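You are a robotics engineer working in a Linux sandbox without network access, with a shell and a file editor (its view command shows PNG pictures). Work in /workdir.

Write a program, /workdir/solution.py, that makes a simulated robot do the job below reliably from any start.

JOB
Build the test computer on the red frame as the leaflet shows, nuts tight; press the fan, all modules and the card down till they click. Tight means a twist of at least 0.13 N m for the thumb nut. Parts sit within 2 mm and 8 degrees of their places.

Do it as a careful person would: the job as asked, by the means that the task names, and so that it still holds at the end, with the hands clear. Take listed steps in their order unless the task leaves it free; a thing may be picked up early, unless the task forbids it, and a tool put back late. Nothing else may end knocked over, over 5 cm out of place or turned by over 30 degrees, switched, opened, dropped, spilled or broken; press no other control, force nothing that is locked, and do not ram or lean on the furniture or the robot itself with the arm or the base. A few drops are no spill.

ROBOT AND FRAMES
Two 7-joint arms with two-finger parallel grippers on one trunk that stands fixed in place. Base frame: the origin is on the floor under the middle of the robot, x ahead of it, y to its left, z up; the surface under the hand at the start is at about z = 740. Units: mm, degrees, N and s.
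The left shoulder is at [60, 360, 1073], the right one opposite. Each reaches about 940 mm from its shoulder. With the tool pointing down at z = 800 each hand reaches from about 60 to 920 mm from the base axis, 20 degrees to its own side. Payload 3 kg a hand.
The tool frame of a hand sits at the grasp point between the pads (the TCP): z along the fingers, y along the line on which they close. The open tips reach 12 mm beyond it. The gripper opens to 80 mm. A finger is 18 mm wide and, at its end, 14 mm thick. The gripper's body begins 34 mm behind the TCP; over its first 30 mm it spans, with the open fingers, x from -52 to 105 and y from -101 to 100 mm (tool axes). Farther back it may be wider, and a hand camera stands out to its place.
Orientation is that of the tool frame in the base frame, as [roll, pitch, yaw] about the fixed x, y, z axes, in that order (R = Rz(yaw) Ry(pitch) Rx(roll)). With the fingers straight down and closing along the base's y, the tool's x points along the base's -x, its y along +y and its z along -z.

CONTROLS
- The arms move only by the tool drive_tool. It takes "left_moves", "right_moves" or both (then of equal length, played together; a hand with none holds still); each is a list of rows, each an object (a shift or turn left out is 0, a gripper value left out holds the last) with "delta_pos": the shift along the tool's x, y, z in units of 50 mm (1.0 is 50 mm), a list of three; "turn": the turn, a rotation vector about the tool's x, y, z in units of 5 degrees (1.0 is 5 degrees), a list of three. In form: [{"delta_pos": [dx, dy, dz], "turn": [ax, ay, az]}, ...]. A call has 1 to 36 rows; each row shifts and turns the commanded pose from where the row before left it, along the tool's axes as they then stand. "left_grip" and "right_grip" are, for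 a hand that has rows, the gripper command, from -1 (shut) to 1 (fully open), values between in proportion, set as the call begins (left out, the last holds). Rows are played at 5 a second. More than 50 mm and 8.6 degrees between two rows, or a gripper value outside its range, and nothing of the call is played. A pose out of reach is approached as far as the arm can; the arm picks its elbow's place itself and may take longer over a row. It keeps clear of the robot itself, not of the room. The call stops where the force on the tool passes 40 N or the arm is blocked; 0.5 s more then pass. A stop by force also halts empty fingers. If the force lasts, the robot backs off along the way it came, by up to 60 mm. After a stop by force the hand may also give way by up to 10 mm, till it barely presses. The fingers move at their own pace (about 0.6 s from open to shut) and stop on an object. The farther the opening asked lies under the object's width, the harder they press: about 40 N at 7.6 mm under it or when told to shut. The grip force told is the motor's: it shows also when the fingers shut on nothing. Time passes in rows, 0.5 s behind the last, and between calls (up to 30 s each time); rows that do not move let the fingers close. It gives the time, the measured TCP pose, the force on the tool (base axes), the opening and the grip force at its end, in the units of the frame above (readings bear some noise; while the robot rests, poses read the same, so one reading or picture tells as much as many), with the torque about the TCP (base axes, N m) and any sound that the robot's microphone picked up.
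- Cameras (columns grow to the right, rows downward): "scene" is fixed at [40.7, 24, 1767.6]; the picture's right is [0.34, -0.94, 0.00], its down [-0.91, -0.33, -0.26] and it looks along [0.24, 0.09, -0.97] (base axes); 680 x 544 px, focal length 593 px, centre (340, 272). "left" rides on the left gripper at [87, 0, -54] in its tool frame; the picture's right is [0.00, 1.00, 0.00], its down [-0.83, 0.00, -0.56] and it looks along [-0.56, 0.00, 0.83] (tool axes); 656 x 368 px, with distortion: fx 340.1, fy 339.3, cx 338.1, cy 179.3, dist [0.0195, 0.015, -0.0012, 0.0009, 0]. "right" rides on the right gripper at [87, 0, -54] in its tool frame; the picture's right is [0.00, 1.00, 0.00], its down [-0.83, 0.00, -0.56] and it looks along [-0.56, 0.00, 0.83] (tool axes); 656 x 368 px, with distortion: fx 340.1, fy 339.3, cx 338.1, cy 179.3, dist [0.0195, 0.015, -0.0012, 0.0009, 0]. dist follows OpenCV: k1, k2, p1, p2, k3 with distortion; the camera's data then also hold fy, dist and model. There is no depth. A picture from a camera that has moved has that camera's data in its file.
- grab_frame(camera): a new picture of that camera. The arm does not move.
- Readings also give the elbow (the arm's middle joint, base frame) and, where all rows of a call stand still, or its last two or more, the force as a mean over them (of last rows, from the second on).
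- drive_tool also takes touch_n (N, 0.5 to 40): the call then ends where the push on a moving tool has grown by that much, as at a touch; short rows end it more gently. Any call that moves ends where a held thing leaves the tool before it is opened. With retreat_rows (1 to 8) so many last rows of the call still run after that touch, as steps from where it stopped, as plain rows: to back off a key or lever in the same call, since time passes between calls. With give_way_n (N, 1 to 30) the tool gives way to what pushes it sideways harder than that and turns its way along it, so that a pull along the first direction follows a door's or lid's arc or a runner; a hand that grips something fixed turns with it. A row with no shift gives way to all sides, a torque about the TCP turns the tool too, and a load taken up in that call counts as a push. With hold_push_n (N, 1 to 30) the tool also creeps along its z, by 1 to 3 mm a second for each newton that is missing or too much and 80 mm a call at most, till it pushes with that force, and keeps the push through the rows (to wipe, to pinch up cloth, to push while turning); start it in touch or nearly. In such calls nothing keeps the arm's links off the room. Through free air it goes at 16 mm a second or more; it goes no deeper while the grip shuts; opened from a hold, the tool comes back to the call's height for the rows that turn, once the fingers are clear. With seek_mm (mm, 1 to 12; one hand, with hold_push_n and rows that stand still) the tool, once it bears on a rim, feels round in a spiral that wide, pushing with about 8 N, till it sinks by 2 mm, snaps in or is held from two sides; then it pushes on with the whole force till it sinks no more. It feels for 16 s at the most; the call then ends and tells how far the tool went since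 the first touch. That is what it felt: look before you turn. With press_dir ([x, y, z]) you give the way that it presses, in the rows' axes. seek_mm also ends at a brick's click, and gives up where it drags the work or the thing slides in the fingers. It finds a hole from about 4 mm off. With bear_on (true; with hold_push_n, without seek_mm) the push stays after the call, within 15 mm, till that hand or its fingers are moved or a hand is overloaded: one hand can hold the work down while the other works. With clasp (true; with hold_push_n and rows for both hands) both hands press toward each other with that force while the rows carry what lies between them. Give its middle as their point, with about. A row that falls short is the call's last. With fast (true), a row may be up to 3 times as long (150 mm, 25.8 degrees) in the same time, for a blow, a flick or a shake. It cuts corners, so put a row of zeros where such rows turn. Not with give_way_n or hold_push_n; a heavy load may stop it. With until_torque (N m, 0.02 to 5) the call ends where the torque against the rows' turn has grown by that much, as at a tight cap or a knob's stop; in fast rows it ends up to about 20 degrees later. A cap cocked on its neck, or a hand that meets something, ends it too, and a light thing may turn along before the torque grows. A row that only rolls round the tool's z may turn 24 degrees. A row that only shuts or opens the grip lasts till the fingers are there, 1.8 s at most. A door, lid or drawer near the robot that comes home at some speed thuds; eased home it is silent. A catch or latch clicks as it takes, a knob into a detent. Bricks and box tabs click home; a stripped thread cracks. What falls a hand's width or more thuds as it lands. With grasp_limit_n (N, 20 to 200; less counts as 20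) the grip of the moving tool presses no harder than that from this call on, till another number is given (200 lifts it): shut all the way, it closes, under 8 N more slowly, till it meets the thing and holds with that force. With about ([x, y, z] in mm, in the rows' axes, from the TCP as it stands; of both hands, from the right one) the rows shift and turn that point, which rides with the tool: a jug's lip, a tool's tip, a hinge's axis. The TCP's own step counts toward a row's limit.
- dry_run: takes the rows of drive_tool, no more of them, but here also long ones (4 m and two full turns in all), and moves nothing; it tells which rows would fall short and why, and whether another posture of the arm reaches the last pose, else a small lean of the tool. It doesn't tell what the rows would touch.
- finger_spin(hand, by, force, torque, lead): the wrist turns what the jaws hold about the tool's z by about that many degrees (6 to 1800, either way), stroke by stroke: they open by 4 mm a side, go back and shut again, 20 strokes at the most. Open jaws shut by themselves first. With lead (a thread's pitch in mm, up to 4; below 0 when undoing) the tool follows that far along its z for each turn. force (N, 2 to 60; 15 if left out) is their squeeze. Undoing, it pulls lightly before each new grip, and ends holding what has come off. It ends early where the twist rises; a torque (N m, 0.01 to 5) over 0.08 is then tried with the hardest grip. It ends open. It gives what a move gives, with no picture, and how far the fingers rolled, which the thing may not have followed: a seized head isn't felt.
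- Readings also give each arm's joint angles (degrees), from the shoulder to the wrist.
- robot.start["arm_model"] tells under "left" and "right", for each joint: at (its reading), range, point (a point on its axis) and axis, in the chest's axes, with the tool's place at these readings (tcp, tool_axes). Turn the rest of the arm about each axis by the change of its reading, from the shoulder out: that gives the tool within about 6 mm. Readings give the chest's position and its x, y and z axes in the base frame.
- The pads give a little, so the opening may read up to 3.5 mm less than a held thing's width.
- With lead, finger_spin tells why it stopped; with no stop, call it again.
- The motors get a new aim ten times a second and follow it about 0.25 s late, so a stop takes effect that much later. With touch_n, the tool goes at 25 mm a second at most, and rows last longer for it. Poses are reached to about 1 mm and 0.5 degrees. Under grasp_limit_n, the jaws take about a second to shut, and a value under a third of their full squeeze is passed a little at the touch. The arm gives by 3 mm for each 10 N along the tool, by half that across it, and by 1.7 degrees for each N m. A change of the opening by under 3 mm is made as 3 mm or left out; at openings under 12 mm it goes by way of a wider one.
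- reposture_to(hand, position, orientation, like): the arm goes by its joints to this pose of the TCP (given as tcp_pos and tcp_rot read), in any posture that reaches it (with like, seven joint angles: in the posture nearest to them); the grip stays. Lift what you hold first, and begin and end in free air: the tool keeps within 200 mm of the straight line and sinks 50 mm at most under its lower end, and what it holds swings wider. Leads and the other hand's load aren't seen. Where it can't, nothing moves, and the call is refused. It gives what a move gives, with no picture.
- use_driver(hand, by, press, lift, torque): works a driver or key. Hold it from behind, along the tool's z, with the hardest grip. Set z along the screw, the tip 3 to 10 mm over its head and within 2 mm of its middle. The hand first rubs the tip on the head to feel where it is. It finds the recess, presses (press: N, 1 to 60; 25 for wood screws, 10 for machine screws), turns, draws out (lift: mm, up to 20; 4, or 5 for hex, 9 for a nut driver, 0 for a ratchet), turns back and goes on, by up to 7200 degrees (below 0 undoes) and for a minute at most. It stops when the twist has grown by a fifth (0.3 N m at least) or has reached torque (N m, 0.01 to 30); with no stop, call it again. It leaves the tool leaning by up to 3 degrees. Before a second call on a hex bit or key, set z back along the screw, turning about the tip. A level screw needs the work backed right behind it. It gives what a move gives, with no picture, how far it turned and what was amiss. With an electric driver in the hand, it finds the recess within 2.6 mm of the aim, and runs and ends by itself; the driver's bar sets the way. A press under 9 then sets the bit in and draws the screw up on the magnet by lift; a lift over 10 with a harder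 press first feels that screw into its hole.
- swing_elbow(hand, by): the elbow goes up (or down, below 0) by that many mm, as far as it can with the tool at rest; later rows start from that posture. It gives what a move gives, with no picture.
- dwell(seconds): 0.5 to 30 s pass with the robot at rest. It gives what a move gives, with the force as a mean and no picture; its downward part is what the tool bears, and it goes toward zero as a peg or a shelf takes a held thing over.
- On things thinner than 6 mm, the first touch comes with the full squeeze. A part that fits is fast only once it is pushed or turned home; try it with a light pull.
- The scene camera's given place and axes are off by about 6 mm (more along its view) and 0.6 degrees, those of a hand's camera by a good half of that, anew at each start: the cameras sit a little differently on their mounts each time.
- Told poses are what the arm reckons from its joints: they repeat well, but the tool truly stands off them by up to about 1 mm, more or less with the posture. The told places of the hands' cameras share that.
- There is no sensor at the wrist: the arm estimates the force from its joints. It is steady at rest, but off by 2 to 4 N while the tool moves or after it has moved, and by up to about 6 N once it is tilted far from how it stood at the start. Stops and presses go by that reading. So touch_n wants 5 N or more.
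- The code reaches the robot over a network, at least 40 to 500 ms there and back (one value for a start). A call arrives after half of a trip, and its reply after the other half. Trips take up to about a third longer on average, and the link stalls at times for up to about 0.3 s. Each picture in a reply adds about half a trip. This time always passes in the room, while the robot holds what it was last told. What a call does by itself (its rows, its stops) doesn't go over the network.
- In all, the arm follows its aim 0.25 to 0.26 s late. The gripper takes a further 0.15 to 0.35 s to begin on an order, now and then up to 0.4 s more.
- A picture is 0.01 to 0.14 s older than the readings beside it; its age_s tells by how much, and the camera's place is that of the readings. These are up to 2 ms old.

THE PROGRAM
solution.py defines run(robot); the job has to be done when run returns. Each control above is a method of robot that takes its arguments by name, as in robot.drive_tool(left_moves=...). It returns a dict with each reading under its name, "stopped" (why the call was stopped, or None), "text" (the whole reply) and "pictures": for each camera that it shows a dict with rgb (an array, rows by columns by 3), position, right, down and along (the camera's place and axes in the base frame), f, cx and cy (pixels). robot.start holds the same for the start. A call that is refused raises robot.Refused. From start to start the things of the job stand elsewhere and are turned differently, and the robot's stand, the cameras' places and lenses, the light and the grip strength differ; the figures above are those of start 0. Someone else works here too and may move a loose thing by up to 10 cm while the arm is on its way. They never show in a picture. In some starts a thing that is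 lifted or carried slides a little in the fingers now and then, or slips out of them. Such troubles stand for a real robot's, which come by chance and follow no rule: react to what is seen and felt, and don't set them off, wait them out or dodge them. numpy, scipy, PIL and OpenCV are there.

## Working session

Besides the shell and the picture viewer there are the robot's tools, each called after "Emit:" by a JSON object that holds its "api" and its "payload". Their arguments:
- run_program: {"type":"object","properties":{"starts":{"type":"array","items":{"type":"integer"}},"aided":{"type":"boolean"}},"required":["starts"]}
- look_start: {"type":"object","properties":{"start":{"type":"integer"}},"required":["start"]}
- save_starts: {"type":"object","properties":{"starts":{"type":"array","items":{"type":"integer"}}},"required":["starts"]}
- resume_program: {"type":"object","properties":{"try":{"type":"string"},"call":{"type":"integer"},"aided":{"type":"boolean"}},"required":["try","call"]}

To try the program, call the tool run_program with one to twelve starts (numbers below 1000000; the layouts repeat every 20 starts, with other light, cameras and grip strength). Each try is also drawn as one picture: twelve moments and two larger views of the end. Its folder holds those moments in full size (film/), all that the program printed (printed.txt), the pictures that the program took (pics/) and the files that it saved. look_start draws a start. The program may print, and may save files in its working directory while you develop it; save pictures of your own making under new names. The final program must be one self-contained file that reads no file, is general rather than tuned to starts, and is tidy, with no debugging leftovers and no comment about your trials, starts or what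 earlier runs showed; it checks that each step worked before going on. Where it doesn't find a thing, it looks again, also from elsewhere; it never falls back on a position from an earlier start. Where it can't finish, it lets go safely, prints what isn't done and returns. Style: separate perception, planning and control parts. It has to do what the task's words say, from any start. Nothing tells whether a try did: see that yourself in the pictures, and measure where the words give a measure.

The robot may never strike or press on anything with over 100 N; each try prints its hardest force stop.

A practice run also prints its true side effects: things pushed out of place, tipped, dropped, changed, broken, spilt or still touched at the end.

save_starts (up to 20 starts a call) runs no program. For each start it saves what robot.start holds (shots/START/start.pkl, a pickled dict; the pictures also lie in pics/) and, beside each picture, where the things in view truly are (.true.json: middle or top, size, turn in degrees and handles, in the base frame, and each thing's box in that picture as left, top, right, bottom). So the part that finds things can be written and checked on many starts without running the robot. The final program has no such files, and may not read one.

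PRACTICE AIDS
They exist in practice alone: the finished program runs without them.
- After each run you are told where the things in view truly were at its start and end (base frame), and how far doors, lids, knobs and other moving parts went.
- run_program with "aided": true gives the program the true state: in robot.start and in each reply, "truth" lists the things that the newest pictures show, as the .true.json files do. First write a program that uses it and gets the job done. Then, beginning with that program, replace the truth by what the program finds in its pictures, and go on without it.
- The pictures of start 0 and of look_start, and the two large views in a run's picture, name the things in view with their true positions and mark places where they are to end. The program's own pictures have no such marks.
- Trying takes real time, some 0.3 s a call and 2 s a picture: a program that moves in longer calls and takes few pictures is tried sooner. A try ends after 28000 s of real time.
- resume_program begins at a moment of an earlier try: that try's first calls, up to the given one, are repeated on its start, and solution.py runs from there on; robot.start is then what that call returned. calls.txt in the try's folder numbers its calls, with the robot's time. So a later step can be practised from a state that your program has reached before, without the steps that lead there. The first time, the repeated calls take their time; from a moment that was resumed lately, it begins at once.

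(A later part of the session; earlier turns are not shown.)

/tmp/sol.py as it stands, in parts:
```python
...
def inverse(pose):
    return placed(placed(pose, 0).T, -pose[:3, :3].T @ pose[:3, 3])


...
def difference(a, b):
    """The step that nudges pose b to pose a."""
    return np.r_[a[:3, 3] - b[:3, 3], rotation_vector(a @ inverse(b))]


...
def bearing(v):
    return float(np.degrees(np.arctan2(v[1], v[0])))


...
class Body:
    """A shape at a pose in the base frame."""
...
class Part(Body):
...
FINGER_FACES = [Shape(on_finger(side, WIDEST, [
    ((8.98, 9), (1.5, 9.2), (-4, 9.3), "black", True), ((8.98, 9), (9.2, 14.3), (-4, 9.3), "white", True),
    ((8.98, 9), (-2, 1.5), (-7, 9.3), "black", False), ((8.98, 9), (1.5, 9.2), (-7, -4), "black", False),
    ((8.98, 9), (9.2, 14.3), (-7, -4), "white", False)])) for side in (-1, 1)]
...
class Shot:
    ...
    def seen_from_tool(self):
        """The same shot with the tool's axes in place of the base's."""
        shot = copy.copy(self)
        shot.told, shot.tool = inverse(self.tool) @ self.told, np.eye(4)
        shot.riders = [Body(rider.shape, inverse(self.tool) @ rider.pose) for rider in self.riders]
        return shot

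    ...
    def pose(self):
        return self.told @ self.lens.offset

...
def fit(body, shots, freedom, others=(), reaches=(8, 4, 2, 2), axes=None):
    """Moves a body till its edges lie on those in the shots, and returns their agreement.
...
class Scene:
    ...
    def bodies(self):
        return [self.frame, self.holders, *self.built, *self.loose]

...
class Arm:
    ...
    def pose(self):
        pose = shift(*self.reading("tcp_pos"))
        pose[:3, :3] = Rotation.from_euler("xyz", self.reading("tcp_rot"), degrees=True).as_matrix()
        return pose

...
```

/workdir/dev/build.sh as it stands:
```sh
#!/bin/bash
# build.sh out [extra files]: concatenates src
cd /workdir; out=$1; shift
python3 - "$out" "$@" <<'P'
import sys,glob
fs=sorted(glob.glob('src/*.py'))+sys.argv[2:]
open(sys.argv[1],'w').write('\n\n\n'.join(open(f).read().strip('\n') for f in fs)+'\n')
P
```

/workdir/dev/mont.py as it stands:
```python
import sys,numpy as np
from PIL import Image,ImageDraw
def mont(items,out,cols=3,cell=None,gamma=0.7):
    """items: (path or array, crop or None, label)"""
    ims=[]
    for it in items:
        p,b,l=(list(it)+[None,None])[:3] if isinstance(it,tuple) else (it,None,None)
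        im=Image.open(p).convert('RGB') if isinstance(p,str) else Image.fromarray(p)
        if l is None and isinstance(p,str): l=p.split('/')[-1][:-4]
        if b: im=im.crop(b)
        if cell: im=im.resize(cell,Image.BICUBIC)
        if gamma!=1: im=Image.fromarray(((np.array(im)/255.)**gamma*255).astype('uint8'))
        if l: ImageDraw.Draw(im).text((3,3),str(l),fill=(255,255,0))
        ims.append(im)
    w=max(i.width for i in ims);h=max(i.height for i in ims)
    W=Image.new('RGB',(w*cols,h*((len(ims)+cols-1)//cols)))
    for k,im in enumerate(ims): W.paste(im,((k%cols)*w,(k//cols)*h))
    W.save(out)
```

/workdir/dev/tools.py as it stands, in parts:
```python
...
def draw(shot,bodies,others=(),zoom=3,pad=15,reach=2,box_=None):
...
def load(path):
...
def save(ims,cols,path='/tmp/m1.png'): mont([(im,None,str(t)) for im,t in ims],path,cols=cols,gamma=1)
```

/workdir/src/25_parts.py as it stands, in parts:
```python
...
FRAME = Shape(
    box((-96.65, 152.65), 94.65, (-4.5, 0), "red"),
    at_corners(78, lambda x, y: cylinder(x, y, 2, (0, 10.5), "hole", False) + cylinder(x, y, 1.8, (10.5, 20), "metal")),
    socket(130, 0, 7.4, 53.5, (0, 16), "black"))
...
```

```bash
cd /workdir && cat src/35_finding.py
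```

```text
# ----------------------------------------------------------------------------
# Perception, second part: finding the frame and the parts
# ----------------------------------------------------------------------------

SEEN = 0.3  # the agreement from which a thing counts as seen
SURE = 0.5  # and that from which no better match is sought


def find_frame(shot):
    """The frame, if the shot shows it as a red oblong."""
    guesses = []
    red = (likeness(tint(shot.raw), "red") > 0.5).astype(np.uint8)
    for outline in cv2.findContours(red, cv2.RETR_EXTERNAL, cv2.CHAIN_APPROX_NONE)[0]:
        rays = shot.rays(outline[:, 0])
        points = shot.eye + rays * (FRAME_TOP - shot.eye[2]) / rays[:, 2:]
        middle, sides, angle = cv2.minAreaRect(points[:, :2].astype(np.float32))
        if 210 < max(sides) < 360 and 160 < min(sides) < 280:
            for yaw, off in itertools.product(angle + 90 * (sides[1] > sides[0]) + np.array([0, 180]),
                                              {0, round((max(sides) - 250) / 2), round((250 - max(sides)) / 2)}):
                frame = Body(FRAME, shift(*middle, FRAME_TOP) @ turn("z", yaw) @ shift(off - 28))
                guesses.append((fit(frame, [shot], np.array([8, 8, 3, 0, 0, 3]), reaches=(14, 4, 2)), frame))
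    score, frame = max(guesses, key=lambda guess: guess[0], default=(0, None))
    return frame if score > 0.45 else None


def balance_colours(lens, shots, mat):
    """Sets a camera's colour balance so that the mat is grey."""
    points = apply(mat.pose, [(x, y, -10) for x in range(-300, 360, 6) for y in range(-180, -100, 6)])
    colours = [shot.colours(shot.project(points)[None, shot.shows(points)])[0]
               for shot in shots if shot.shows(points).any()]
    lens.balance = lens.balance * 0.45 / np.median(np.concatenate(colours), 0)


class Scene:
    """Where everything is believed to be."""

    def __init__(self):
        self.frame = self.mat = self.holders = self.leaflet = None
        self.loose, self.built = [], []
        self.missed = []  # parts that were not there at a closer look

    def lay_out(self, frame):
        self.frame = frame
        self.mat, self.holders = Body(MAT, frame.pose), Body(HOLDERS, frame.pose)
        self.leaflet = Body(LEAFLET, frame.pose @ LEAFLET_POSE)

    @property
    def bodies(self):
        return [self.frame, self.holders, *self.built, *self.loose]

    def obstacles(self, *left_out):
        return [body for body in (self.mat, self.leaflet, *self.bodies) if body not in (None, *left_out)]

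    def move_computer(self, motion, moved):
        """Lets the frame and all that is built on it follow the one body that was seen to have moved."""
        for body in (self.frame, *self.built):
            if body is not moved:
                body.pose = motion @ body.pose

    def heights(self, points, bodies):
        """How high the bodies reach over and under the points, and their material there."""
        eye = np.r_[points[:, :2].mean(0), 1e6]
        rays = np.c_[points[:, :2], np.full(len(points), FRAME_TOP)] - eye
        depth, what = first_hit(bodies, eye, rays)
        return eye[2] + depth * rays[:, 2], what[:, 3]

    def drop(self, part):
        """How far a part would sink till it rests on the table, the mat or the computer."""
        cloud = part.middle + (part.cloud - part.middle) * (0.5, 0.5, 1)
        return float((cloud[:, 2] - self.heights(cloud, [self.mat, self.frame, *self.built])[0]).min())

    def stand_of(self, part):
        """The pose among the holders in which a part stands, if it does."""
        return next((stand for stand in part.kind.stands
                     if np.linalg.norm(difference(part.pose, self.holders.pose @ stand)) < 9), None)

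    def free_stand(self, kind):
        stands = [Part(kind, self.holders.pose @ stand) for stand in kind.stands]
        return min(stands, key=lambda stand: sum(overlap(stand, part) for part in self.loose)).pose

    @property
    def landmark(self):
        """What shows best where the computer is."""
        return next((part for part in self.built if part.kind is BOARDS), self.frame)

    def base(self, step):
        return next((part for part in self.built if part.kind is step.base), self.frame)

    def seat(self, step):
        return self.base(step).pose @ step.seat


class TopView:
    """Shots laid together as if seen from straight above, a millimetre to the cell."""

    def __init__(self, shots, scene):
        x, y = np.meshgrid(np.arange(-520, 460.0), np.arange(-252, 220.0))
        self.points = apply(scene.mat.pose, np.stack([x, y, np.full_like(x, -2)], -1))
        coarse = self.points[2::4, 2::4].reshape(-1, 3)
        worth = np.array([shot.worth(coarse) for shot in shots])
        best = np.where(worth.max(0) > 0, worth.argmax(0), -1).reshape(-1, x.shape[1] // 4).repeat(4, 0).repeat(4, 1)
        self.colours = np.full(self.points.shape, 0.45, np.float32)
        for number, shot in enumerate(shots):
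            self.colours[best == number] = shot.colours(shot.project(self.points))[best == number]
        self.scene, self.tints = scene, tint(self.colours)

    def cue(self, name):
        """From 0 to 1 for each cell, with what the known things account for left out."""
        darkest = self.colours.min(-1)
        if name == "bright":
            cue, materials = np.clip((darkest - 0.3) / 0.6, 0, 1), ("white", "metal")
        elif name == "dark":
            cue, materials = np.clip((0.4 - self.tints[..., 2]) / 0.2, 0, 1), ("black", "grey")
        elif name == "ribbed":
            cue, materials = np.clip(np.abs(darkest - cv2.blur(darkest, (5, 5))) / 0.1, 0, 1), MATERIAL_NAMES
        else:
            cue, materials = likeness(self.tints, name).astype(np.float32) ** 2, (name,)
        expected = self.scene.heights(self.points[2::4, 2::4].reshape(-1, 3), self.scene.obstacles(self.scene.mat))[1]
        known = np.isin(expected, [MATERIAL_NAMES.index(material) for material in (*materials, "hole")])
        known = cv2.dilate(known.reshape(-1, cue.shape[1] // 4).astype(np.uint8), np.ones((3, 3), np.uint8))
        return np.where(known.repeat(4, 0).repeat(4, 1), np.minimum(cue, np.median(cue)), cue)

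    def spots(self, kind, count):
        """The places that stand out from all sides as this kind of part would, each with its strength."""
        cue, step = self.cue(kind.cue), max(kind.spot // 8, 1)
        cue, spot = cv2.blur(cue, (step, step))[::step, ::step], kind.spot // step
        if step > 1:
            cue = np.minimum(2 * cv2.blur(cue, (3, 3)), 1)
        disc = cv2.getStructuringElement(cv2.MORPH_ELLIPSE, (2 * spot + 1,) * 2).astype(np.float32)
        inner = cv2.filter2D(cue, -1, disc / disc.sum())
        beside = np.sort([np.roll(inner, np.round(2.2 * spot * np.array([np.cos(phase), np.sin(phase)])).astype(int), (0, 1))
                          for phase in np.radians(np.arange(0, 360, 36))], 0)
        response = inner - beside[-4:].mean(0)
        peaks = (response >= cv2.dilate(response, disc.astype(np.uint8))) & (response > 0.04)
        order = np.argsort(-response[peaks])[:count]
        return zip(self.points[::step, ::step][peaks][order], response[peaks][order] / response.max())


def best_shots(shots, point, radius, count=2):
    """The shots that show most of what lies round a point."""
    ring = point + radius * np.array([(0, 0, 0), (1, 0, 0), (-1, 0, 0), (0, 1, 0), (0, -1, 0)])
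    worth = np.array([shot.worth(ring) @ shot.shows(ring) * shot.shows(ring).sum() for shot in shots])
    return [shots[i] for i in np.argsort(-worth)[:count] if worth[i] > 0]


def guesses_at(kind, point, eye, scene):
    """A part at rest in each of its stances and yaws, with its middle on the ray from the eye to a point."""
    guesses, slant = [], (point - eye) / (point - eye)[2]
    for orientation in kind.orientations():
        part = Part(kind, placed(orientation, point - apply(orientation, kind.shape.bounds.mean(0))))
        part.pose = shift(*-scene.drop(part) * slant) @ part.pose
        guesses.append(part)
    return guesses


def best_guess(guesses, shots, others, reach, tries=3):
    """Fits the likeliest guesses, each known to within reach mm, and returns the best with its agreement."""
    shot = shots[0]
    pixels = int(np.clip(reach * shot.focal[0] / np.linalg.norm(guesses[0].middle - shot.eye), 9, 40))
    scores = [Trace(shot, guess, [*others, *shot.riders]).sweep(pixels) for guess in guesses]
    fitted = []
    for i in np.argsort(scores)[::-1][:tries]:
        part = Part(guesses[i].kind, guesses[i].pose)
        small = part.shape.radius < 20
        freedom = np.array([reach, reach, 2, 3, 3, 10] if small else [reach, reach, 5, 8, 8, 8])
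        fit(part, shots[:1], freedom * (1, 1, 0.1, 0.1, 0.1, 1), others, (pixels, 6))
        fitted.append((fit(part, shots, freedom, others, (6, 4, 3, 2)), part))
    return max(fitted, key=lambda entry: entry[0])


def level(part, scene):
    """Puts a round part that nearly rests flat exactly so, with its y axis level, and tells whether it rests flat."""
    if not part.kind.round:
        return False
    axis = part.pose[:3, 2] * (-1 if part.kind is SPACERS and part.tilt > 90 else 1)
    tilt = angle_between(axis, UP)
    stance = min((0, 45, 90, 180), key=lambda angle: abs(angle - tilt))
    yaw = turn("z", bearing(axis if 12 < tilt < 168 else part.pose[:3, 1]) - 90 * (not 12 < tilt < 168))
    flat = Part(part.kind, placed(yaw @ turn("y", stance), part.pose[:3, 3]))
    if abs(tilt - stance) < 12 and abs(scene.drop(flat)) < 3.5:
        part.pose = raised(flat.pose, -scene.drop(flat))
        return True
    part.pose = placed(turn("z", bearing(axis)) @ turn("y", tilt), part.pose[:3, 3])
    return False


def settled(part, scene):
    """The pose into which a part falls that is let go nearly upright, upside down or on its side."""
    axis = part.pose[:3, 2]
    if scene.stand_of(part) is not None:
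        return part.pose
    if abs(axis[2]) > 0.7:
        pose = aligning(axis, UP * axis[2]) @ part.pose
    else:
        pose = turn("z", bearing(axis)) @ turn("y", 90) if part.kind.round else part.pose
    pose = placed(pose, part.pose[:3, 3])
    return raised(pose, -scene.drop(Part(part.kind, pose)))


def overlap(a, b):
    """Whether two bodies take up much the same room."""
    return min(a.distance(b.middle[None])[0], b.distance(a.middle[None])[0]) < 1


def evidence(part, shots, others):
    """How well the shots show a part, each by itself, as they may disagree by a millimetre or two."""
    return np.mean([fit(Part(part.kind, part.pose), [shot], np.array([2, 2, 0.5, 2, 2, 3]), others, (6, 3, 2))
                    for shot in shots])


def accounted_for(part, known):
    """Whether what looks like a part is one that is known already, or something on top of its like."""
    return any(overlap(part, other) or other.kind is part.kind and
               np.linalg.norm((part.middle - other.middle)[:2]) < min(part.shape.radius, 11) + 2 for other in known)


def find_parts(kind, count, shots, view, scene):
    """Up to count parts of a kind that the shots show and that the scene does not hold yet."""
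    found, known = [], [*scene.loose, *scene.built]
    for stand in kind.stands:
        part = Part(kind, scene.holders.pose @ stand)
        near = best_shots(shots, part.middle, kind.spot, 3)
        if near and not accounted_for(part, known):
            fit(part, near, np.array([2, 2, 1, 2, 2, 2]), scene.bodies, (5, 3, 2))
            part.score = evidence(part, near, scene.bodies) + 0.1
            found.append(part)
    if sum(part.score > SEEN + 0.25 for part in found) < count:
        for point, strength in view.spots(kind, 2 * count + 3):
            near = best_shots(shots, point, kind.spot)
            if near:
                part = best_guess(guesses_at(kind, point, near[0].eye, scene), near, scene.bodies, 6 + kind.spot / 4)[1]
                part.score = evidence(part, near, scene.bodies) * (0.7 + 0.3 * strength)
                found.append(part)
    for part in found:
        part.score *= 0.75 ** sum(other.kind is kind and overlap(part, other) for other in scene.missed)
    parts = []
    for part in sorted(found, key=lambda part: -part.score):
        if part.score > SEEN and not accounted_for(part, known + parts):
            level(part, scene)
            parts.append(part)
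    return parts[:count]
```

```bash
cd /workdir && cat dev/hooks.py dev/tools.py dev/mk dev/sub.py dev/dm.py
```

```text
# ---- dev hooks (not in the final program) ----
import pickle,time,traceback,os
from PIL import Image
LOG=open('log.txt','w');G=dict(calls=0,n=0,t0=time.time(),depth=0)
np.set_printoptions(precision=1,suppress=True,linewidth=200)
def log(*a): print('%4d %4.0f'%(G['calls'],G['R']['clock']),' '*G['depth'],*a,file=LOG,flush=True)
NAMES={'nylon spacer':SPACERS,'thumb nut':NUTS,'blue main board':BOARDS,'processor':PROCESSORS,'alloy heat sink':SINKS,'test drive':DRIVES,'clock cell':CELLS,'cooler fan':FANS,'green memory module':MEMORIES,'power module':POWERS,'network card':CARDS}
def truth(part):
    t=[x for x in G['R'].get('truth') or [] if NAMES.get(x['name']) is getattr(part,'kind',0)]
    if not t: return ''
    t=min(t,key=lambda x:np.linalg.norm(np.array(x['centre'])-part.middle));return 'TRUE%s t%s y%s'%(np.array(t['centre'])-part.middle,t['tilt'],t['yaw'])
def draw(shot,bodies,others=(),zoom=(480,320),pad=25):
    T=[Trace(shot,b,list(others)+list(bodies)+shot.riders) for b in bodies]
    px=np.concatenate([shot.project(apply(t.body.pose,t.local)) for t in T])
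    if len(px): lo=np.maximum(px.min(0)-pad,0).astype(int);hi=np.minimum(px.max(0)+pad,shot.size).astype(int)
    else: lo,hi=np.zeros(2,int),shot.size
    zoom=min(zoom[0]/(hi-lo)[0],zoom[1]/(hi-lo)[1])
    im=(np.clip(shot.raw*shot.lens.balance,0,1)**0.75*255).astype('uint8')[lo[1]:hi[1],lo[0]:hi[0]]
    im=cv2.resize(im,None,fx=zoom,fy=zoom,interpolation=cv2.INTER_CUBIC)
    for t in T:
        if not len(t.local): continue
        t.search(2);e=t.errors()[0];p=(shot.project(apply(t.body.pose,t.local))-lo+0.5)*zoom-0.5
        for q,ee,w,wo in zip(p,e,t.weight,t.worth):
            cv2.circle(im,(int(round(q[0])),int(round(q[1]))),1,(0,255,0) if abs(ee)<1 and w>0.3*wo else (255,0,255),-1 if wo>0.5 else 1)
    return im
def show(tag,shot,bodies,others=(),**k):
    Image.fromarray(draw(shot,bodies,others,**k)).save('d%04d_%s.jpg'%(G['calls'],tag.replace(' ','')),quality=88)
def nm(b): return b.kind.name.split()[-1] if hasattr(b,'kind') else 'frame'
class Count:
    def __init__(s,r,start): s.r=r;s.start=start;s.Refused=r.Refused
    def __getattr__(s,n):
        def f(**k):
            G['calls']+=1
            try: r=getattr(s.r,n)(**k)
            except s.r.Refused as e: log('REFUSED',n,str(e)[:150]);raise
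            ex=[l for l in r['text'].split('\n') if not l.startswith(('clock','left_','right_','chest','left joints','right joints','truth','stops so far')) and 'by as much as was asked' not in l and n!='grab_frame']
            G['R'].update(r)
            if ex: log('!',n,[l[:130] for l in ex])
            return r
        return f
def around_(owner,name):
    def deco(h):
        f=owner[name] if isinstance(owner,dict) else getattr(owner,name)
        static=not isinstance(owner,dict) and isinstance(owner.__dict__[name],staticmethod)
        w=lambda *a,**k:h(f,*a,**k)
        if isinstance(owner,dict): owner[name]=w
        else: setattr(owner,name,staticmethod(w) if static else w)
    return deco
GL=globals()
@around_(GL,'calibrate')
def _(f,lens,shots,level):
    r=f(lens,shots,level);log('calib %.2f %.2f'%r,difference(lens.offset,np.eye(4)),level.pose[:3,3],'%.2f'%bearing(level.pose[:3,0]),len(shots));return r
@around_(GL,'take_stock')
def _(f,shots,scene,held):
    dump('stock%04d'%G['calls'],(shots,scene,held));old=list(scene.loose);f(shots,scene,held)
    log('stock -',[nm(p) for p in old if p not in scene.loose],'+',' '.join('%s(%d,%d t%d s%d)'%(nm(p),*p.middle[:2],p.tilt,p.score*100) for p in scene.loose if p not in old),'n',len(scene.loose)+len(scene.built)+len(held))
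@around_(GL,'relocate')
def _(f,part,shot,scene,anew=True):
    if DUMP: dump('reloc%04d'%G['calls'],(part,shot,scene,anew))
    p=part.pose;r=f(part,shot,scene,anew);log('reloc',nm(part),'%.2f'%seen_in(shot,part,scene.bodies),difference(part.pose,p),'t%d'%part.tilt,truth(part));show('r_'+nm(part),shot,[part],scene.bodies);return r
@around_(GL,'refit_held')
def _(f,held,shot):
    if DUMP: dump('held%04d'%G['calls'],(held,shot))
    p=held.pose;r=f(held,shot);h=shot.seen_from_tool();log('held %.2f'%seen_in(h,held,[]),difference(held.pose,p),held.pose[:3,3]);show('h_'+nm(held),h,[held]);return r
@around_(GL,'refit_base')
def _(f,base,shots,scene):
    if DUMP: dump('base%04d'%G['calls'],(base,shots,scene))
    p=base.pose;r=f(base,shots,scene);d=difference(base.pose,p);log('base',nm(base),'%.2f'%seen_in(shots[-1],base,scene.bodies),d[[0,1,2,5]],'total',difference(scene.frame.pose,scene.mat.pose)[[0,1,2,5]]);show('b_'+nm(base),shots[-1],[base],scene.bodies,zoom=(800,450));return r
@around_(GL,'sits')
def _(f,part,shot,scene):
    if DUMP: dump('seat%04d'%G['calls'],(part,shot,scene))
    r=f(part,shot,scene);p=Part(part.kind,part.pose);s=fit(p,[shot],np.array([0.8,0.8,2.5,2,2,2]),scene.bodies,(6,4,2));log('sits',r,'%.2f'%s,p.middle-part.middle,'t%.1f'%p.tilt,truth(part));show('s_'+nm(p),shot,[p],scene.bodies);return r
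@around_(Handler,'take')
def _(f,s,part,plan):
    t=part.pose@plan.grip.pose;log('take',nm(part),part.middle,'t%d'%part.tilt,plan.arm.side,'cost %.1f lean %d open %d'%(plan.cost,lean_of(t),plan.opening),'rest'*(plan.rest is not None),'handover'*(plan.meeting is not None));return f(s,part,plan)
@around_(Handler,'close_on')
def _(f,arm,part,grip):
    try: return f(arm,part,grip)
    finally: log('closed gap',arm.gap,difference(arm.pose,part.pose@grip.pose)[:3],'F',arm.reading('force'))
def off(s,arm,step,p):
    q=p@arm.held.pose;m=step.kind.shape.bounds.mean(0)*(1,1,0);d=min((difference(q@shift(*m),s.scene.seat(step)@a@shift(*m)) for a in step.kind.alike),key=lambda d:np.linalg.norm(d[3:]))
    return '(%.1f %.1f|%.1f %.1f %.2f)'%tuple(d[[0,1,3,4,5]])
@around_(Fitter,'push')
def _(f,s,arm,step,force,*a):
    p=arm.pose;f(s,arm,step,force,*a);log('push',force,*a[:1],'left %.1f'%s.left_to_go(arm,step),'from',off(s,arm,step,p),'to',off(s,arm,step,arm.pose),'F',arm.reading('force'),'gap',arm.gap)
@around_(Fitter,'screw')
def _(f,s,arm,step):
    if SCREW: return f(s,arm,step)
@around_(Fitter,'leave')
def _(f,s,arm,step,alike):
    try: f(s,arm,step,alike)
    except Lost:
        if SCREW or step.kind is not NUTS: raise
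        s.scene.built.append(Part(NUTS,raised(s.scene.seat(step),4.4)))
@around_(Builder,'advance')
def _(f,s,step,attempt):
    try: return f(s,step,attempt)
    except Trouble as t: log('TROUBLE',type(t).__name__,t);raise
@around_(Builder,'recover')
def _(f,s,t):
    try: return f(s,t)
    except Trouble as t: log('TROUBLE in recovery',t);raise
class P(pickle.Pickler):
    def persistent_id(s,o):
        if isinstance(o,(Kind,Shape,Pinch)):
            return IDS.get(id(o))
    def reducer_override(s,o):
        if isinstance(o,Shot):
            d=dict(o.__dict__);d['raw']=(d['raw']*255+.5).astype('uint8') if d['raw'].dtype!=np.uint8 else d['raw'];return (dict,(dict(d,_cls='Shot'),))
        if isinstance(o,(Body,Lens,Scene,Shape)): return (dict,(dict(o.__dict__,_cls=type(o).__name__),))
        return NotImplemented
OBJ={k:v for k,v in GL.items() if isinstance(v,(Kind,Shape))};IDS={id(v):k for k,v in OBJ.items()}
def dump(name,o):
    import gzip
    with gzip.open(name+'.pk','wb',1) as f: P(f).dump(o)
def load(path):
    import gzip
    u=pickle.Unpickler.__new__(type('U',(pickle.Unpickler,),{'persistent_load':lambda s,k:OBJ[k]}));u.__init__(gzip.open(path));memo={}
    def fix(o):
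        if id(o) in memo: return memo[id(o)][0]
        if isinstance(o,dict) and '_cls' in o:
            n=object.__new__(GL[o['_cls']]);memo[id(o)]=n,o;n.__dict__.update({k:fix(v) for k,v in o.items() if k!='_cls'})
            if isinstance(n,Shot): n.raw=n.raw.astype(np.float32)/255
            return n
        return type(o)(map(fix,o)) if isinstance(o,(list,tuple)) else o
    return fix(u.load())
@around_(Builder,'do')
def _(f,s,step):
    i=STEPS.index(step)
    if i<G.get('first',0) or i>LAST or i in SKIP: return
    for p in s.scene.loose: p.shots=[]
    dump('state%02d'%i,(i,G['calls'],s.scene,[(a.lens,a.mount,a.parked) for a in s.arms],[G['R'][k] for k in KEEP]))
    log('=== step',i,step.kind.name,'real %d'%(time.time()-G['t0']));G['depth']=1
    try: return f(s,step)
    finally: G['depth']=0
KEEP=['arm_model']
@around_(Surveyor,'survey')
def _(f,s):
    if not RESUME: return f(s)
    G['first'],G['calls'],sc,A,_=load(RESUME);s.scene.__dict__.update(sc.__dict__)
    for a,(l,m,p) in zip(s.arms,A): a.lens,a.mount,a.parked=l,m,p
def run(robot):
    st=dict(robot.start)
    if RESUME:
        st=pickle.load(open(os.path.dirname(RESUME)+'/start.pkl','rb'));pics=st['pictures'];st.update(robot.start);st['pictures']=pics
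    pickle.dump(st,open('start.pkl','wb'));G['R']=dict(st)
    try:
        b=Builder(Count(robot,st));G['b']=b;b.build();log('END real %d'%(time.time()-G['t0']))
    except Exception: log(traceback.format_exc());raise
import sys,os,subprocess,glob,pickle,json,time
sys.path.insert(0,'/workdir/dev')
subprocess.run(['/workdir/dev/build.sh','/tmp/sol.py']);sys.path.insert(0,'/tmp')
from sol import *
import sol
from geo import load_pic
from mont import mont
np.set_printoptions(precision=2,suppress=True,linewidth=170)
def draw(shot,bodies,others=(),zoom=3,pad=15,reach=2,box_=None):
    T=[Trace(shot,b,list(others)+list(bodies)+shot.riders) for b in bodies]
    px=np.concatenate([shot.project(apply(t.body.pose,t.local)) for t in T]) if T else np.zeros((0,2))
    if box_ is None:
        if len(px): lo=np.maximum(px.min(0)-pad,0).astype(int);hi=np.minimum(px.max(0)+pad,shot.size).astype(int)
        else: lo,hi=np.zeros(2,int),shot.size
    else: lo,hi=np.array(box_[:2]),np.array(box_[2:])
    if isinstance(zoom,tuple): zoom=min(zoom[0]/(hi-lo)[0],zoom[1]/(hi-lo)[1])
    im=(np.clip(shot.raw*shot.lens.balance,0,1)**0.75*255).astype('uint8')[lo[1]:hi[1],lo[0]:hi[0]]
    im=cv2.resize(im,None,fx=zoom,fy=zoom,interpolation=cv2.INTER_CUBIC)
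    for t in T:
        if not len(t.local): continue
        t.search(reach);e=t.errors()[0];p=(shot.project(apply(t.body.pose,t.local))-lo+0.5)*zoom-0.5
        for q,ee,w,wo in zip(p,e,t.weight,t.worth):
            good=abs(ee)<1 and w>0.3*wo
            cv2.circle(im,(int(round(q[0])),int(round(q[1]))),1,(0,255,0) if good else (255,0,255),-1 if wo>0.5 else 1)
    return im
def ba_shots(pk,keys=None):
    C=pickle.load(open(pk,'rb'));out={};L=Lens()
    for k,c in C.items():
        out[k]=Shot(dict(rgb=c.rgb,position=c.p,down=c.R[1],along=c.R[2],f=c.K[0,0],fy=c.K[1,1],cx=c.K[0,2],cy=c.K[1,2],dist=c.dist),L)
        out[k].riders=[Body(Shape(box((-200,200),(23.5,60),(90,91),'hole',False)),out[k].pose)]
    return out
def refine(body,shots,others=(),rounds=3,reach=3,names=None,sig=1.0):
    """fits every face of every solid; prints the results"""
    S=body.shape;n=len(S.low);lo0,hi0=S.low.copy(),S.high.copy()
    for it in range(rounds):
        T=[Trace(s,body,list(others)+s.riders) for s in shots];[t.search(reach if it<rounds-1 else 2) for t in T]
        A=[];E=[];W=[]
        for t in T:
            if not len(t.local): continue
            e,g,P=t.errors();g=g@body.pose[:3,:3];i=t.source[:,0].astype(int);f=t.source[:,1:4]
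            J=np.zeros((len(e),n,2,3));r=np.arange(len(e));J[r,i,0]=g*(1-f);J[r,i,1]=g*f
            A.append(J.reshape(len(e),-1));E.append(e);W.append(t.weight)
        A,E,W=np.concatenate(A),np.concatenate(E),np.concatenate(W)
        cur=np.stack([S.low-lo0,S.high-hi0],1).ravel();x=np.zeros(n*6)
        for sc in (3,2,1,0.8):
            w=W/(1+((E-A@x)/sc)**2)**2/0.64;H=(A.T*w)@A+np.eye(n*6)/sig**2
            x=np.linalg.solve(H,(A.T*w)@E-cur/sig**2)
        x=x.reshape(n,2,3);S.low=S.low+x[:,0];S.high=S.high+x[:,1]
    sd=np.sqrt(np.diag(np.linalg.inv(H))).reshape(n,2,3)
    for i in range(n):
        if S.traced[i]:
            print(' ',i,MATERIAL_NAMES[S.material[i]],'  '.join('(%s)'%','.join('%.1f%s'%(v[i,a],'?' if sd[i,k,a]>0.25 else '') for k,v in enumerate((S.low,S.high))) for a in range(3)))
    res=S.low,S.high;S.low,S.high=lo0,hi0
    return res
MOUNT=frame_from([-0.8262,0,-0.5635],[-0.5635,0,0.8262],[86.5,0,-53.7])
def shot_of(f,lens,gap=80):
    s=Shot(load_pic(f),lens);s.tool=s.told@inverse(MOUNT);s.riders=[Body(fingers(gap),s.tool)];s.name=f.split('/')[-1][:-4];return s
def balance(lens,shots,frame):
    pts=apply(frame.pose,[(u,v,-10) for u in np.arange(-150,200,10.) for v in (-125,-115,-105)])
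    cs=[]
    for s in shots:
        px=s.project(pts);px=px[s.inside(px,5)&(px[:,1]<260)]
        if len(px): cs.append(s.colours(px[None])[0])
    lens.balance=lens.balance*0.45/np.median(np.concatenate(cs),0)
def mount_of(start,side):
    s=pickle.load(open(f'/workdir/shots/{start}/start.pkl','rb'))
    T=shift(*s[side+'_tcp_pos']);T[:3,:3]=Rotation.from_euler('xyz',s[side+'_tcp_rot'],degrees=True).as_matrix()
    return inverse(T)@Shot(s['pictures'][side],Lens()).told
def run_shots(run,side,start,gap=80,first=1):
    L=Lens();M=mount_of(start,side);S=[shot_of(f,L) for f in sorted(glob.glob(f'/workdir/runs/{run}/pics/*_{side}.png'))[first:]]
    for s in S: s.tool=s.told@inverse(M);s.riders=[Body(fingers(gap),s.tool)]
    return L,S
def last(n=1): return sorted(glob.glob('/workdir/runs/*'))[-n]
def survey(k):
    """shots, frame, truth of the survey on layout k"""
    P,out,TR=pickle.load(open(glob.glob(f'/workdir/runs/01[45]_start{k}/survey.pkl')[0],'rb'));L={}
    for side,(o,b,_) in out.items(): L[side]=Lens();L[side].offset,L[side].balance=o,b
    S=[]
    for side,p,m in P:
        s=Shot(p,L[side]);s.tool=s.told@inverse(m);s.riders=[Body(fingers(80),s.tool)];s.side=side;S.append(s)
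    T={}
    for t in TR: T[t['name'],tuple(np.round(np.array(t['centre'][:2])/3))]=t
    return S,Body(FRAME,out['left'][2]),list(T.values())
def bright(s): return (np.clip(s.raw*s.lens.balance,0,1)**0.8*255).astype('uint8')
LAYOUTS=[0,1,2,3,4,5,6,7,8,9,10,11,12,13,14,16]

import gzip
OBJ={k:v for k,v in vars(sol).items() if isinstance(v,(Kind,Shape))}
def load(path):
    if not path.startswith('/'): path=sorted(glob.glob('/workdir/runs/'+path+'*'))[0]
    u=pickle.Unpickler.__new__(type('U',(pickle.Unpickler,),{'persistent_load':lambda s,k:OBJ[k]}));u.__init__(gzip.open(path));memo={}
    def fix(o):
        if id(o) in memo: return memo[id(o)][0]
        if isinstance(o,dict) and '_cls' in o:
            n=object.__new__(getattr(sol,o['_cls']));memo[id(o)]=n,o;n.__dict__.update({k:fix(v) for k,v in o.items() if k!='_cls'})
            if isinstance(n,Shot): n.raw=n.raw.astype(np.float32)/255
            return n
        return type(o)(map(fix,o)) if isinstance(o,(list,tuple)) else o
    return fix(u.load())
def save(ims,cols,path='/tmp/m1.png'): mont([(im,None,str(t)) for im,t in ims],path,cols=cols,gamma=1)
#!/bin/bash
# mk [SCREW=0] [LAST=4] [SKIP=5,6] [RESUME=runs/x/stateNN.pk] [DUMP=0] [EXTRA=file]: builds solution.py with the dev hooks
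cd /workdir; SCREW=1;LAST=99;SKIP=;RESUME=;DUMP=1;EXTRA=
for a in "$@"; do eval "$a"; done
[ -n "$RESUME" ] && RESUME=$(realpath $RESUME)
echo "SCREW=$SCREW;LAST=$LAST;SKIP=[$SKIP];RESUME='$RESUME';DUMP=$DUMP" > /tmp/flags.py
dev/build.sh solution.py /tmp/flags.py dev/hooks.py $EXTRA; python3 -m pyflakes solution.py 2>/dev/null | grep -i undefined; python3 -c "import ast;ast.parse(open('solution.py').read())"
def sub(p,a,b,n=1):
    p=p if p.startswith('/') else __import__('glob').glob('/workdir/src/'+p+'*')[0] if p[0].isdigit() else '/workdir/'+p
    s=open(p).read();assert a in s,(p,a);open(p,'w').write(s.replace(a,b) if n==0 else s.replace(a,b,n))
def cut(p,a,b,new):
    p=p if p.startswith('/') else __import__('glob').glob('/workdir/src/'+p+'*')[0] if p[0].isdigit() else '/workdir/'+p
    s=open(p).read();i=s.index(a);j=s.index(b,i) if b else len(s);open(p,'w').write(s[:i]+new+s[j:])
import sys,glob,re;sys.path.insert(0,'/workdir/dev')
from mont import mont
from PIL import Image
import numpy as np
d=sys.argv[3] if len(sys.argv)>3 else sorted(glob.glob('/workdir/runs/*'))[-1]
if not d.startswith('/'): d=sorted(glob.glob('/workdir/runs/'+d+'*'))[-1]
fs=[f for f in sorted(glob.glob(d+'/d[0-9]*.jpg')) if re.search(sys.argv[1],f.split('/')[-1])]
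cols=int(sys.argv[2]) if len(sys.argv)>2 else 4
w=1900//cols;it=[]
for f in fs[:cols*cols+cols]:
    im=Image.open(f);s=min(w/im.width,w*0.66/im.height);it.append((np.array(im.resize((int(im.width*s),int(im.height*s)),Image.BICUBIC)),None,f.split('/')[-1][:-4]))
mont(it,'/tmp/m1.png',cols=cols,gamma=1)
```

```bash
cd /workdir && grep -n "calib" runs/021_start*/log.txt; sed -n 1,30p runs/024_start37/log.txt | cut -c1-200; ls runs/021_start37/*.pk | head -50 | tr '\n' ' '; cat shots/17/pics/000_left.json | head -50; cat src/50_kinematics.py | head -60
```

```text
runs/021_start20/log.txt:1:  11   20  calib 0.72 0.81 [ 3.6 -0.6 -0.9  0.   0.1  0.1] [424.8 178.4 756.8] -90.15 5
runs/021_start20/log.txt:2:  20   37  calib 0.74 0.81 [ 4.4  2.3  0.3 -0.  -0.1 -0.4] [426.  177.9 758.1] -90.08 4
runs/021_start26/log.txt:1:  11   18  calib 0.76 0.83 [-0.5  1.4  1.5  0.6  0.2  0.1] [524.9  28.5 757.2] -90.10 5
runs/021_start26/log.txt:2:  20   34  calib 0.73 0.84 [ 3.   2.  -0.4 -0.1 -0.1 -0.3] [525.9  27.6 757.6] -90.03 4
runs/021_start37/log.txt:1:  11   16  calib 0.74 0.86 [ 0.9 -0.7 -4.2  0.2  0.1  0.2] [426.9  77.8 757. ] -89.92 5
runs/021_start37/log.txt:2:  20   30  calib 0.71 0.86 [ 1.2  0.3  2.3  0.1 -0.   0. ] [426.1  79.1 757.8] -89.97 4
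runs/021_start39/log.txt:1:  11   18  calib 0.77 0.84 [-3.   3.4 -3.5 -0.  -0.1  0.5] [474.1 -22.3 756.5] -90.06 5
runs/021_start39/log.txt:2:  20   34  calib 0.73 0.81 [ 2.4 -1.9 -4.9  0.1  0.4  0. ] [475.8 -23.  757.5] -90.03 4
 180  300  === step 4 board real 270
 184  306   base frame 0.79 [-1.5 -1.4 -0.5  0.1] total [-0.  -1.6 -0.6 -0.3]
 186  308   base frame 0.68 [ 0.  -0.4 -0.1  0.1] total [ 0.  -2.  -0.7 -0.2]
 186  308   take board [449.6 301.9 769.7] t0 left cost 0.2 lean 0 open 55  
 188  311   reloc board 0.64 [-0.4 -0.8 -0.3  0.4  0.3 -0.2] t0 TRUE[-0.2  2.   0.7] t0 y-90.0
 190  314   reloc board 0.57 [ 0.  -0.1  0.   0.   0.1  0. ] t0 TRUE[-0.2  2.1  0.6] t0 y-90.0
 192  318   closed gap 41.8 [-0.6 -0.1  0.2] F [-2.3  1.2  2.7]
 197  326   held 0.50 [-1.1  0.  -0.1 -0.2 -0.2 -0.2] [-9.5 10.  13.5]
 199  328   held 0.54 [ 0.1  0.1 -0.1  0.   0.   0. ] [-9.5 10.1 13.4]
 199  328   -- (0, 0, 0)
 202  332   push 10 left 8.7 from (0.0 0.3|0.0 0.4 -0.12) to (0.1 -0.1|0.0 0.4 -0.12) F [-1.2  0.2 -0.9] gap 41.8
 203  336   ! drive_tool ['the left tool went since the first touch: [-1.0, 2.0, -8.3]', 'stopped in row 3 (left hand): it sank and bears again, or is held from two sides; the commanded pose is now th
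 203  336   seek left 0.1 (-0.6 1.9|0.0 0.5 0.38) [ 0.1 -0.2 -1.4] clock: 336.2
 204  338   -- (0, 1.2, 0)
 206  340   push 10 left 7.6 from (-0.1 0.9|-0.1 0.1 0.08) to (-0.0 1.5|0.1 0.3 0.18) F [-0.6 -0.9 -1.2] gap 41.8
 207  344   ! drive_tool ['the left tool went since the first touch: [-0.5, 1.1, -7.5]', 'stopped in row 3 (left hand): it sank and bears again, or is held from two sides; the commanded pose is now th
 207  344   seek left -0.2 (-0.3 2.2|0.3 -0.8 0.28) [ 0.  -0.8 -2.1] clock: 344.0
 208  346   -- (0, -1.2, 0)
 217  356   push 10 left 7.8 from (-0.7 -1.8|-0.1 -0.0 -0.12) to (-0.3 -1.6|0.1 -0.1 -0.12) F [-0.7  0.1 -1.3] gap 41.8
 218  361   ! drive_tool ['the left tool went since the first touch: [0.0, 3.2, -8.1]', 'stopped in row 3 (left hand): it sank and bears again, or is held from two sides; the commanded pose is now the
 218  361   seek left 0.1 (-0.2 1.6|-0.5 1.1 0.38) [-1.1 -0.3 -3.5] clock: 360.6
 219  362   -- (1.2, 0, 0)
 222  366   push 10 left 7.7 from (1.1 0.2|0.0 0.1 -0.12) to (1.1 0.3|0.0 0.2 -0.22) F [-0.8  0.3 -1.7] gap 41.8
 223  369   ! drive_tool ['the left tool went since the first touch: [2.5, -1.0, 0.1]', 'stopped in row 3 (left hand): the force on the tool passed its limit at 40 N (the readings are from after the s
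 223  369   seek left 8.1 (4.0 -1.0|-0.3 0.3 -0.32) [ 0.4  0.2 -3. ] clock: 369.2
 224  370   -- (-1.2, 0, 0)
 227  374   push 10 left 7.6 from (-1.5 0.0|0.1 -0.0 0.08) to (-1.3 0.5|-0.3 0.1 -0.02) F [ 0.   0.  -2.3] gap 41.8
 228  379   ! drive_tool ['the left tool went since the first touch: [0.7, 2.0, -7.9]', 'stopped in row 3 (left hand): it sank and bears again, or is held from two sides; the commanded pose is now the
 228  379   seek left -0.3 (-0.5 1.9|-0.4 0.1 0.28) [-0.1 -0.5 -3.5] clock: 378.8
 229  380   -- (0, 0, 0.4)
runs/021_start37/base0030.pk runs/021_start37/base0032.pk runs/021_start37/base0040.pk runs/021_start37/base0052.pk runs/021_start37/base0054.pk runs/021_start37/base0060.pk runs/021_start37/base0072.pk runs/021_start37/base0074.pk runs/021_start37/base0085.pk runs/021_start37/base0108.pk runs/021_start37/base0110.pk runs/021_start37/base0127.pk runs/021_start37/base0141.pk runs/021_start37/base0155.pk runs/021_start37/base0168.pk runs/021_start37/base0180.pk runs/021_start37/base0184.pk runs/021_start37/base0186.pk runs/021_start37/base0379.pk runs/021_start37/base0390.pk runs/021_start37/base0392.pk runs/021_start37/base0398.pk runs/021_start37/base0402.pk runs/021_start37/base0406.pk runs/021_start37/base0420.pk runs/021_start37/base0422.pk runs/021_start37/base0430.pk runs/021_start37/base0434.pk runs/021_start37/base0438.pk runs/021_start37/base0452.pk runs/021_start37/base0454.pk runs/021_start37/base0462.pk runs/021_start37/base0466.pk runs/021_start37/base0470.pk runs/021_start37/base0481.pk runs/021_start37/base0483.pk runs/021_start37/base0493.pk runs/021_start37/base0497.pk runs/021_start37/base0501.pk runs/021_start37/base0558.pk runs/021_start37/base0560.pk runs/021_start37/base0566.pk runs/021_start37/base0570.pk runs/021_start37/held0030.pk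 runs/021_start37/held0032.pk runs/021_start37/held0052.pk runs/021_start37/held0054.pk runs/021_start37/held0072.pk runs/021_start37/held0074.pk runs/021_start37/held0108.pk {"position": [445.4, 383.7, 1122.3], "right": [-0.0019, 1.0, 0.0011], "down": [0.8269, 0.0009, 0.5624], "along": [0.5624, 0.002, -0.8269], "f": 340.1, "cx": 338.1, "cy": 179.3, "fy": 339.3, "dist": [0.0195, 0.015, -0.0012, 0.0009, 0], "model": "radial", "age_s": 0.045}# ----------------------------------------------------------------------------
# Planning, first part: what the arms can reach
# ----------------------------------------------------------------------------

def spins(axis, angles):
    """Rotation matrices about one axis, for an array of angles in radians."""
    cross = np.cross(np.eye(3), axis)
    angles = np.asarray(angles, float)[..., None, None]
    return np.eye(3) + np.sin(angles) * cross + (1 - np.cos(angles)) * (cross @ cross)


def spun(matrices, vectors):
    return np.einsum("...ij,...j->...i", matrices, vectors)


def undone(matrices):
    return np.swapaxes(matrices, -1, -2)


def angle_about(axis, a, b):
    return np.arctan2(np.cross(a, b) @ axis, (a * b).sum(-1) - (a @ axis) * (b @ axis))


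def two_spins(first, second, a, b, branch):
    """The angles about two axes that bring a to b, and whether there are any."""
    a, b = np.broadcast_arrays(a, b)
    dot, normal = first @ second, np.cross(first, second)
    p = (dot * (a @ second) - b @ first) / (dot * dot - 1)
    q = (dot * (b @ first) - a @ second) / (dot * dot - 1)
    rest = ((a * a).sum(-1) - p * p - q * q - 2 * p * q * dot) / (normal @ normal)
    between = np.outer(p, first) + np.outer(q, second) + np.outer(branch * np.sqrt(np.maximum(rest, 0)), normal)
    return angle_about(first, between, b), angle_about(second, a, between), rest > 0


class Kinematics:
    """A seven-joint arm whose first three axes meet in the shoulder."""

    def __init__(self, model, chest):
        self.rest = np.array(model["at"], float)
        self.low, self.high = np.array(model["range"], float).T
        self.low[3] = max(self.low[3], 35)  # a nearly straight elbow is hard to bend again
        self.points, self.axes = apply(chest, model["point"]), unit(model["axis"]) @ chest[:3, :3].T
        self.tool = chest @ frame_from(*model["tool_axes"][1:], model["tcp"])
        self.shoulder = self.points[0]

    def joints(self, angles):
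        """A point on each joint's axis, for rows of joint angles."""
        angles = np.radians(angles - self.rest)
        rotation, offset, points = np.eye(3), np.zeros(angles.shape[:-1] + (3,)), []
        for i in range(7):
            points.append(spun(rotation, self.points[i]) + offset)
            rotation = rotation @ spins(self.axes[i], angles[..., i])
            offset = points[-1] - spun(rotation, self.points[i])
        return np.stack(points, -2)

    def tool_at(self, angles):
        tool = self.tool
        for point, axis, angle in list(zip(self.points, self.axes, angles - self.rest))[::-1]:
            tool = shift(*point) @ turn(axis, angle) @ shift(*-point) @ tool
        return tool
```

```bash
cd /workdir && cat > /tmp/a1.py <<'E'
from tools import *
ims=[]
for n in ('base0184','base0186'):
    base,shots,scene=load('024_start37/'+n)
    s=shots[-1]
    print(n,base.pose[:3,3],s.tool[:3,3],bearing(s.tool[:3,0]))
    b=Body(FRAME,base.pose);sc=fit(b,[s],np.array([5,5,3,.1,.1,2]),[],(6,3,2,2));print(' free z',sc,b.pose[:3,3],bearing(b.pose[:3,0]))
    b=Body(FRAME,base.pose);sc=fit(b,[s],np.array([5,5,3,2,2,2]),[],(6,3,2,2));print(' free all',sc,b.pose[:3,3],difference(b.pose,base.pose))
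    ims.append((draw(s,[b],scene.bodies[1:],zoom=1.4,box_=(0,0,656,368)),n))
    for face in FINGER_FACES:
        f=Body(face,s.tool);sc=fit(f,[s],np.array([.01,3,.01,.01,.01,.01]),[],(4,2,2),axes=s.tool);print('  finger',sc,(inverse(s.tool)@f.pose)[:3,3])
for n in ('held0197','held0199'):
    held,shot=load('024_start37/'+n)
    h=shot.seen_from_tool();p=Part(held.kind,held.pose);sc=fit(p,[h],np.array([3,3,3,2,2,2]),[],(6,3,2,2));print(n,sc,p.pose[:3,3],difference(p.pose,held.pose))
    ims.append((draw(h,[p],zoom=1.4,box_=(0,0,656,368)),n))
save(ims,2)
E
dev/py /tmp/a1.py
```

```text
base0184 [427.6   78.84 757.76] [436.96  86.34 914.8 ] -0.5283126807755648
 free z 0.7135788769324598 [425.88  77.6  757.16] -90.17959551028733
 free all 0.7318190015973671 [426.04  77.36 757.32] [-1.56 -1.48 -0.43  0.32  0.11  0.08]
  finger 0.018562625298033708 [-0.    0.17  0.  ]
  finger 0.5242077282445672 [ 0.   -0.08  0.  ]
base0186 [426.07  77.48 757.25] [436.4   85.46 843.97] -0.48013989329173185
 free z 0.590079108392389 [426.19  77.02 757.16] -90.25852439352659
 free all 0.5826171899428089 [425.86  77.09 757.23] [-0.21 -0.39 -0.01 -0.04 -0.32  0.11]
  finger 0.011449403246430854 [-0.    0.19  0.  ]
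  finger 0.017371884357688376 [-0.   -0.12  0.  ]
held0197 0.5067487068869219 [-9.53 10.02 13.56] [-1.07  0.02 -0.11 -0.24 -0.13 -0.27]
held0199 0.5374461313718992 [-9.47 10.15 13.41] [ 0.06  0.12 -0.12  0.03  0.    0.05]
```

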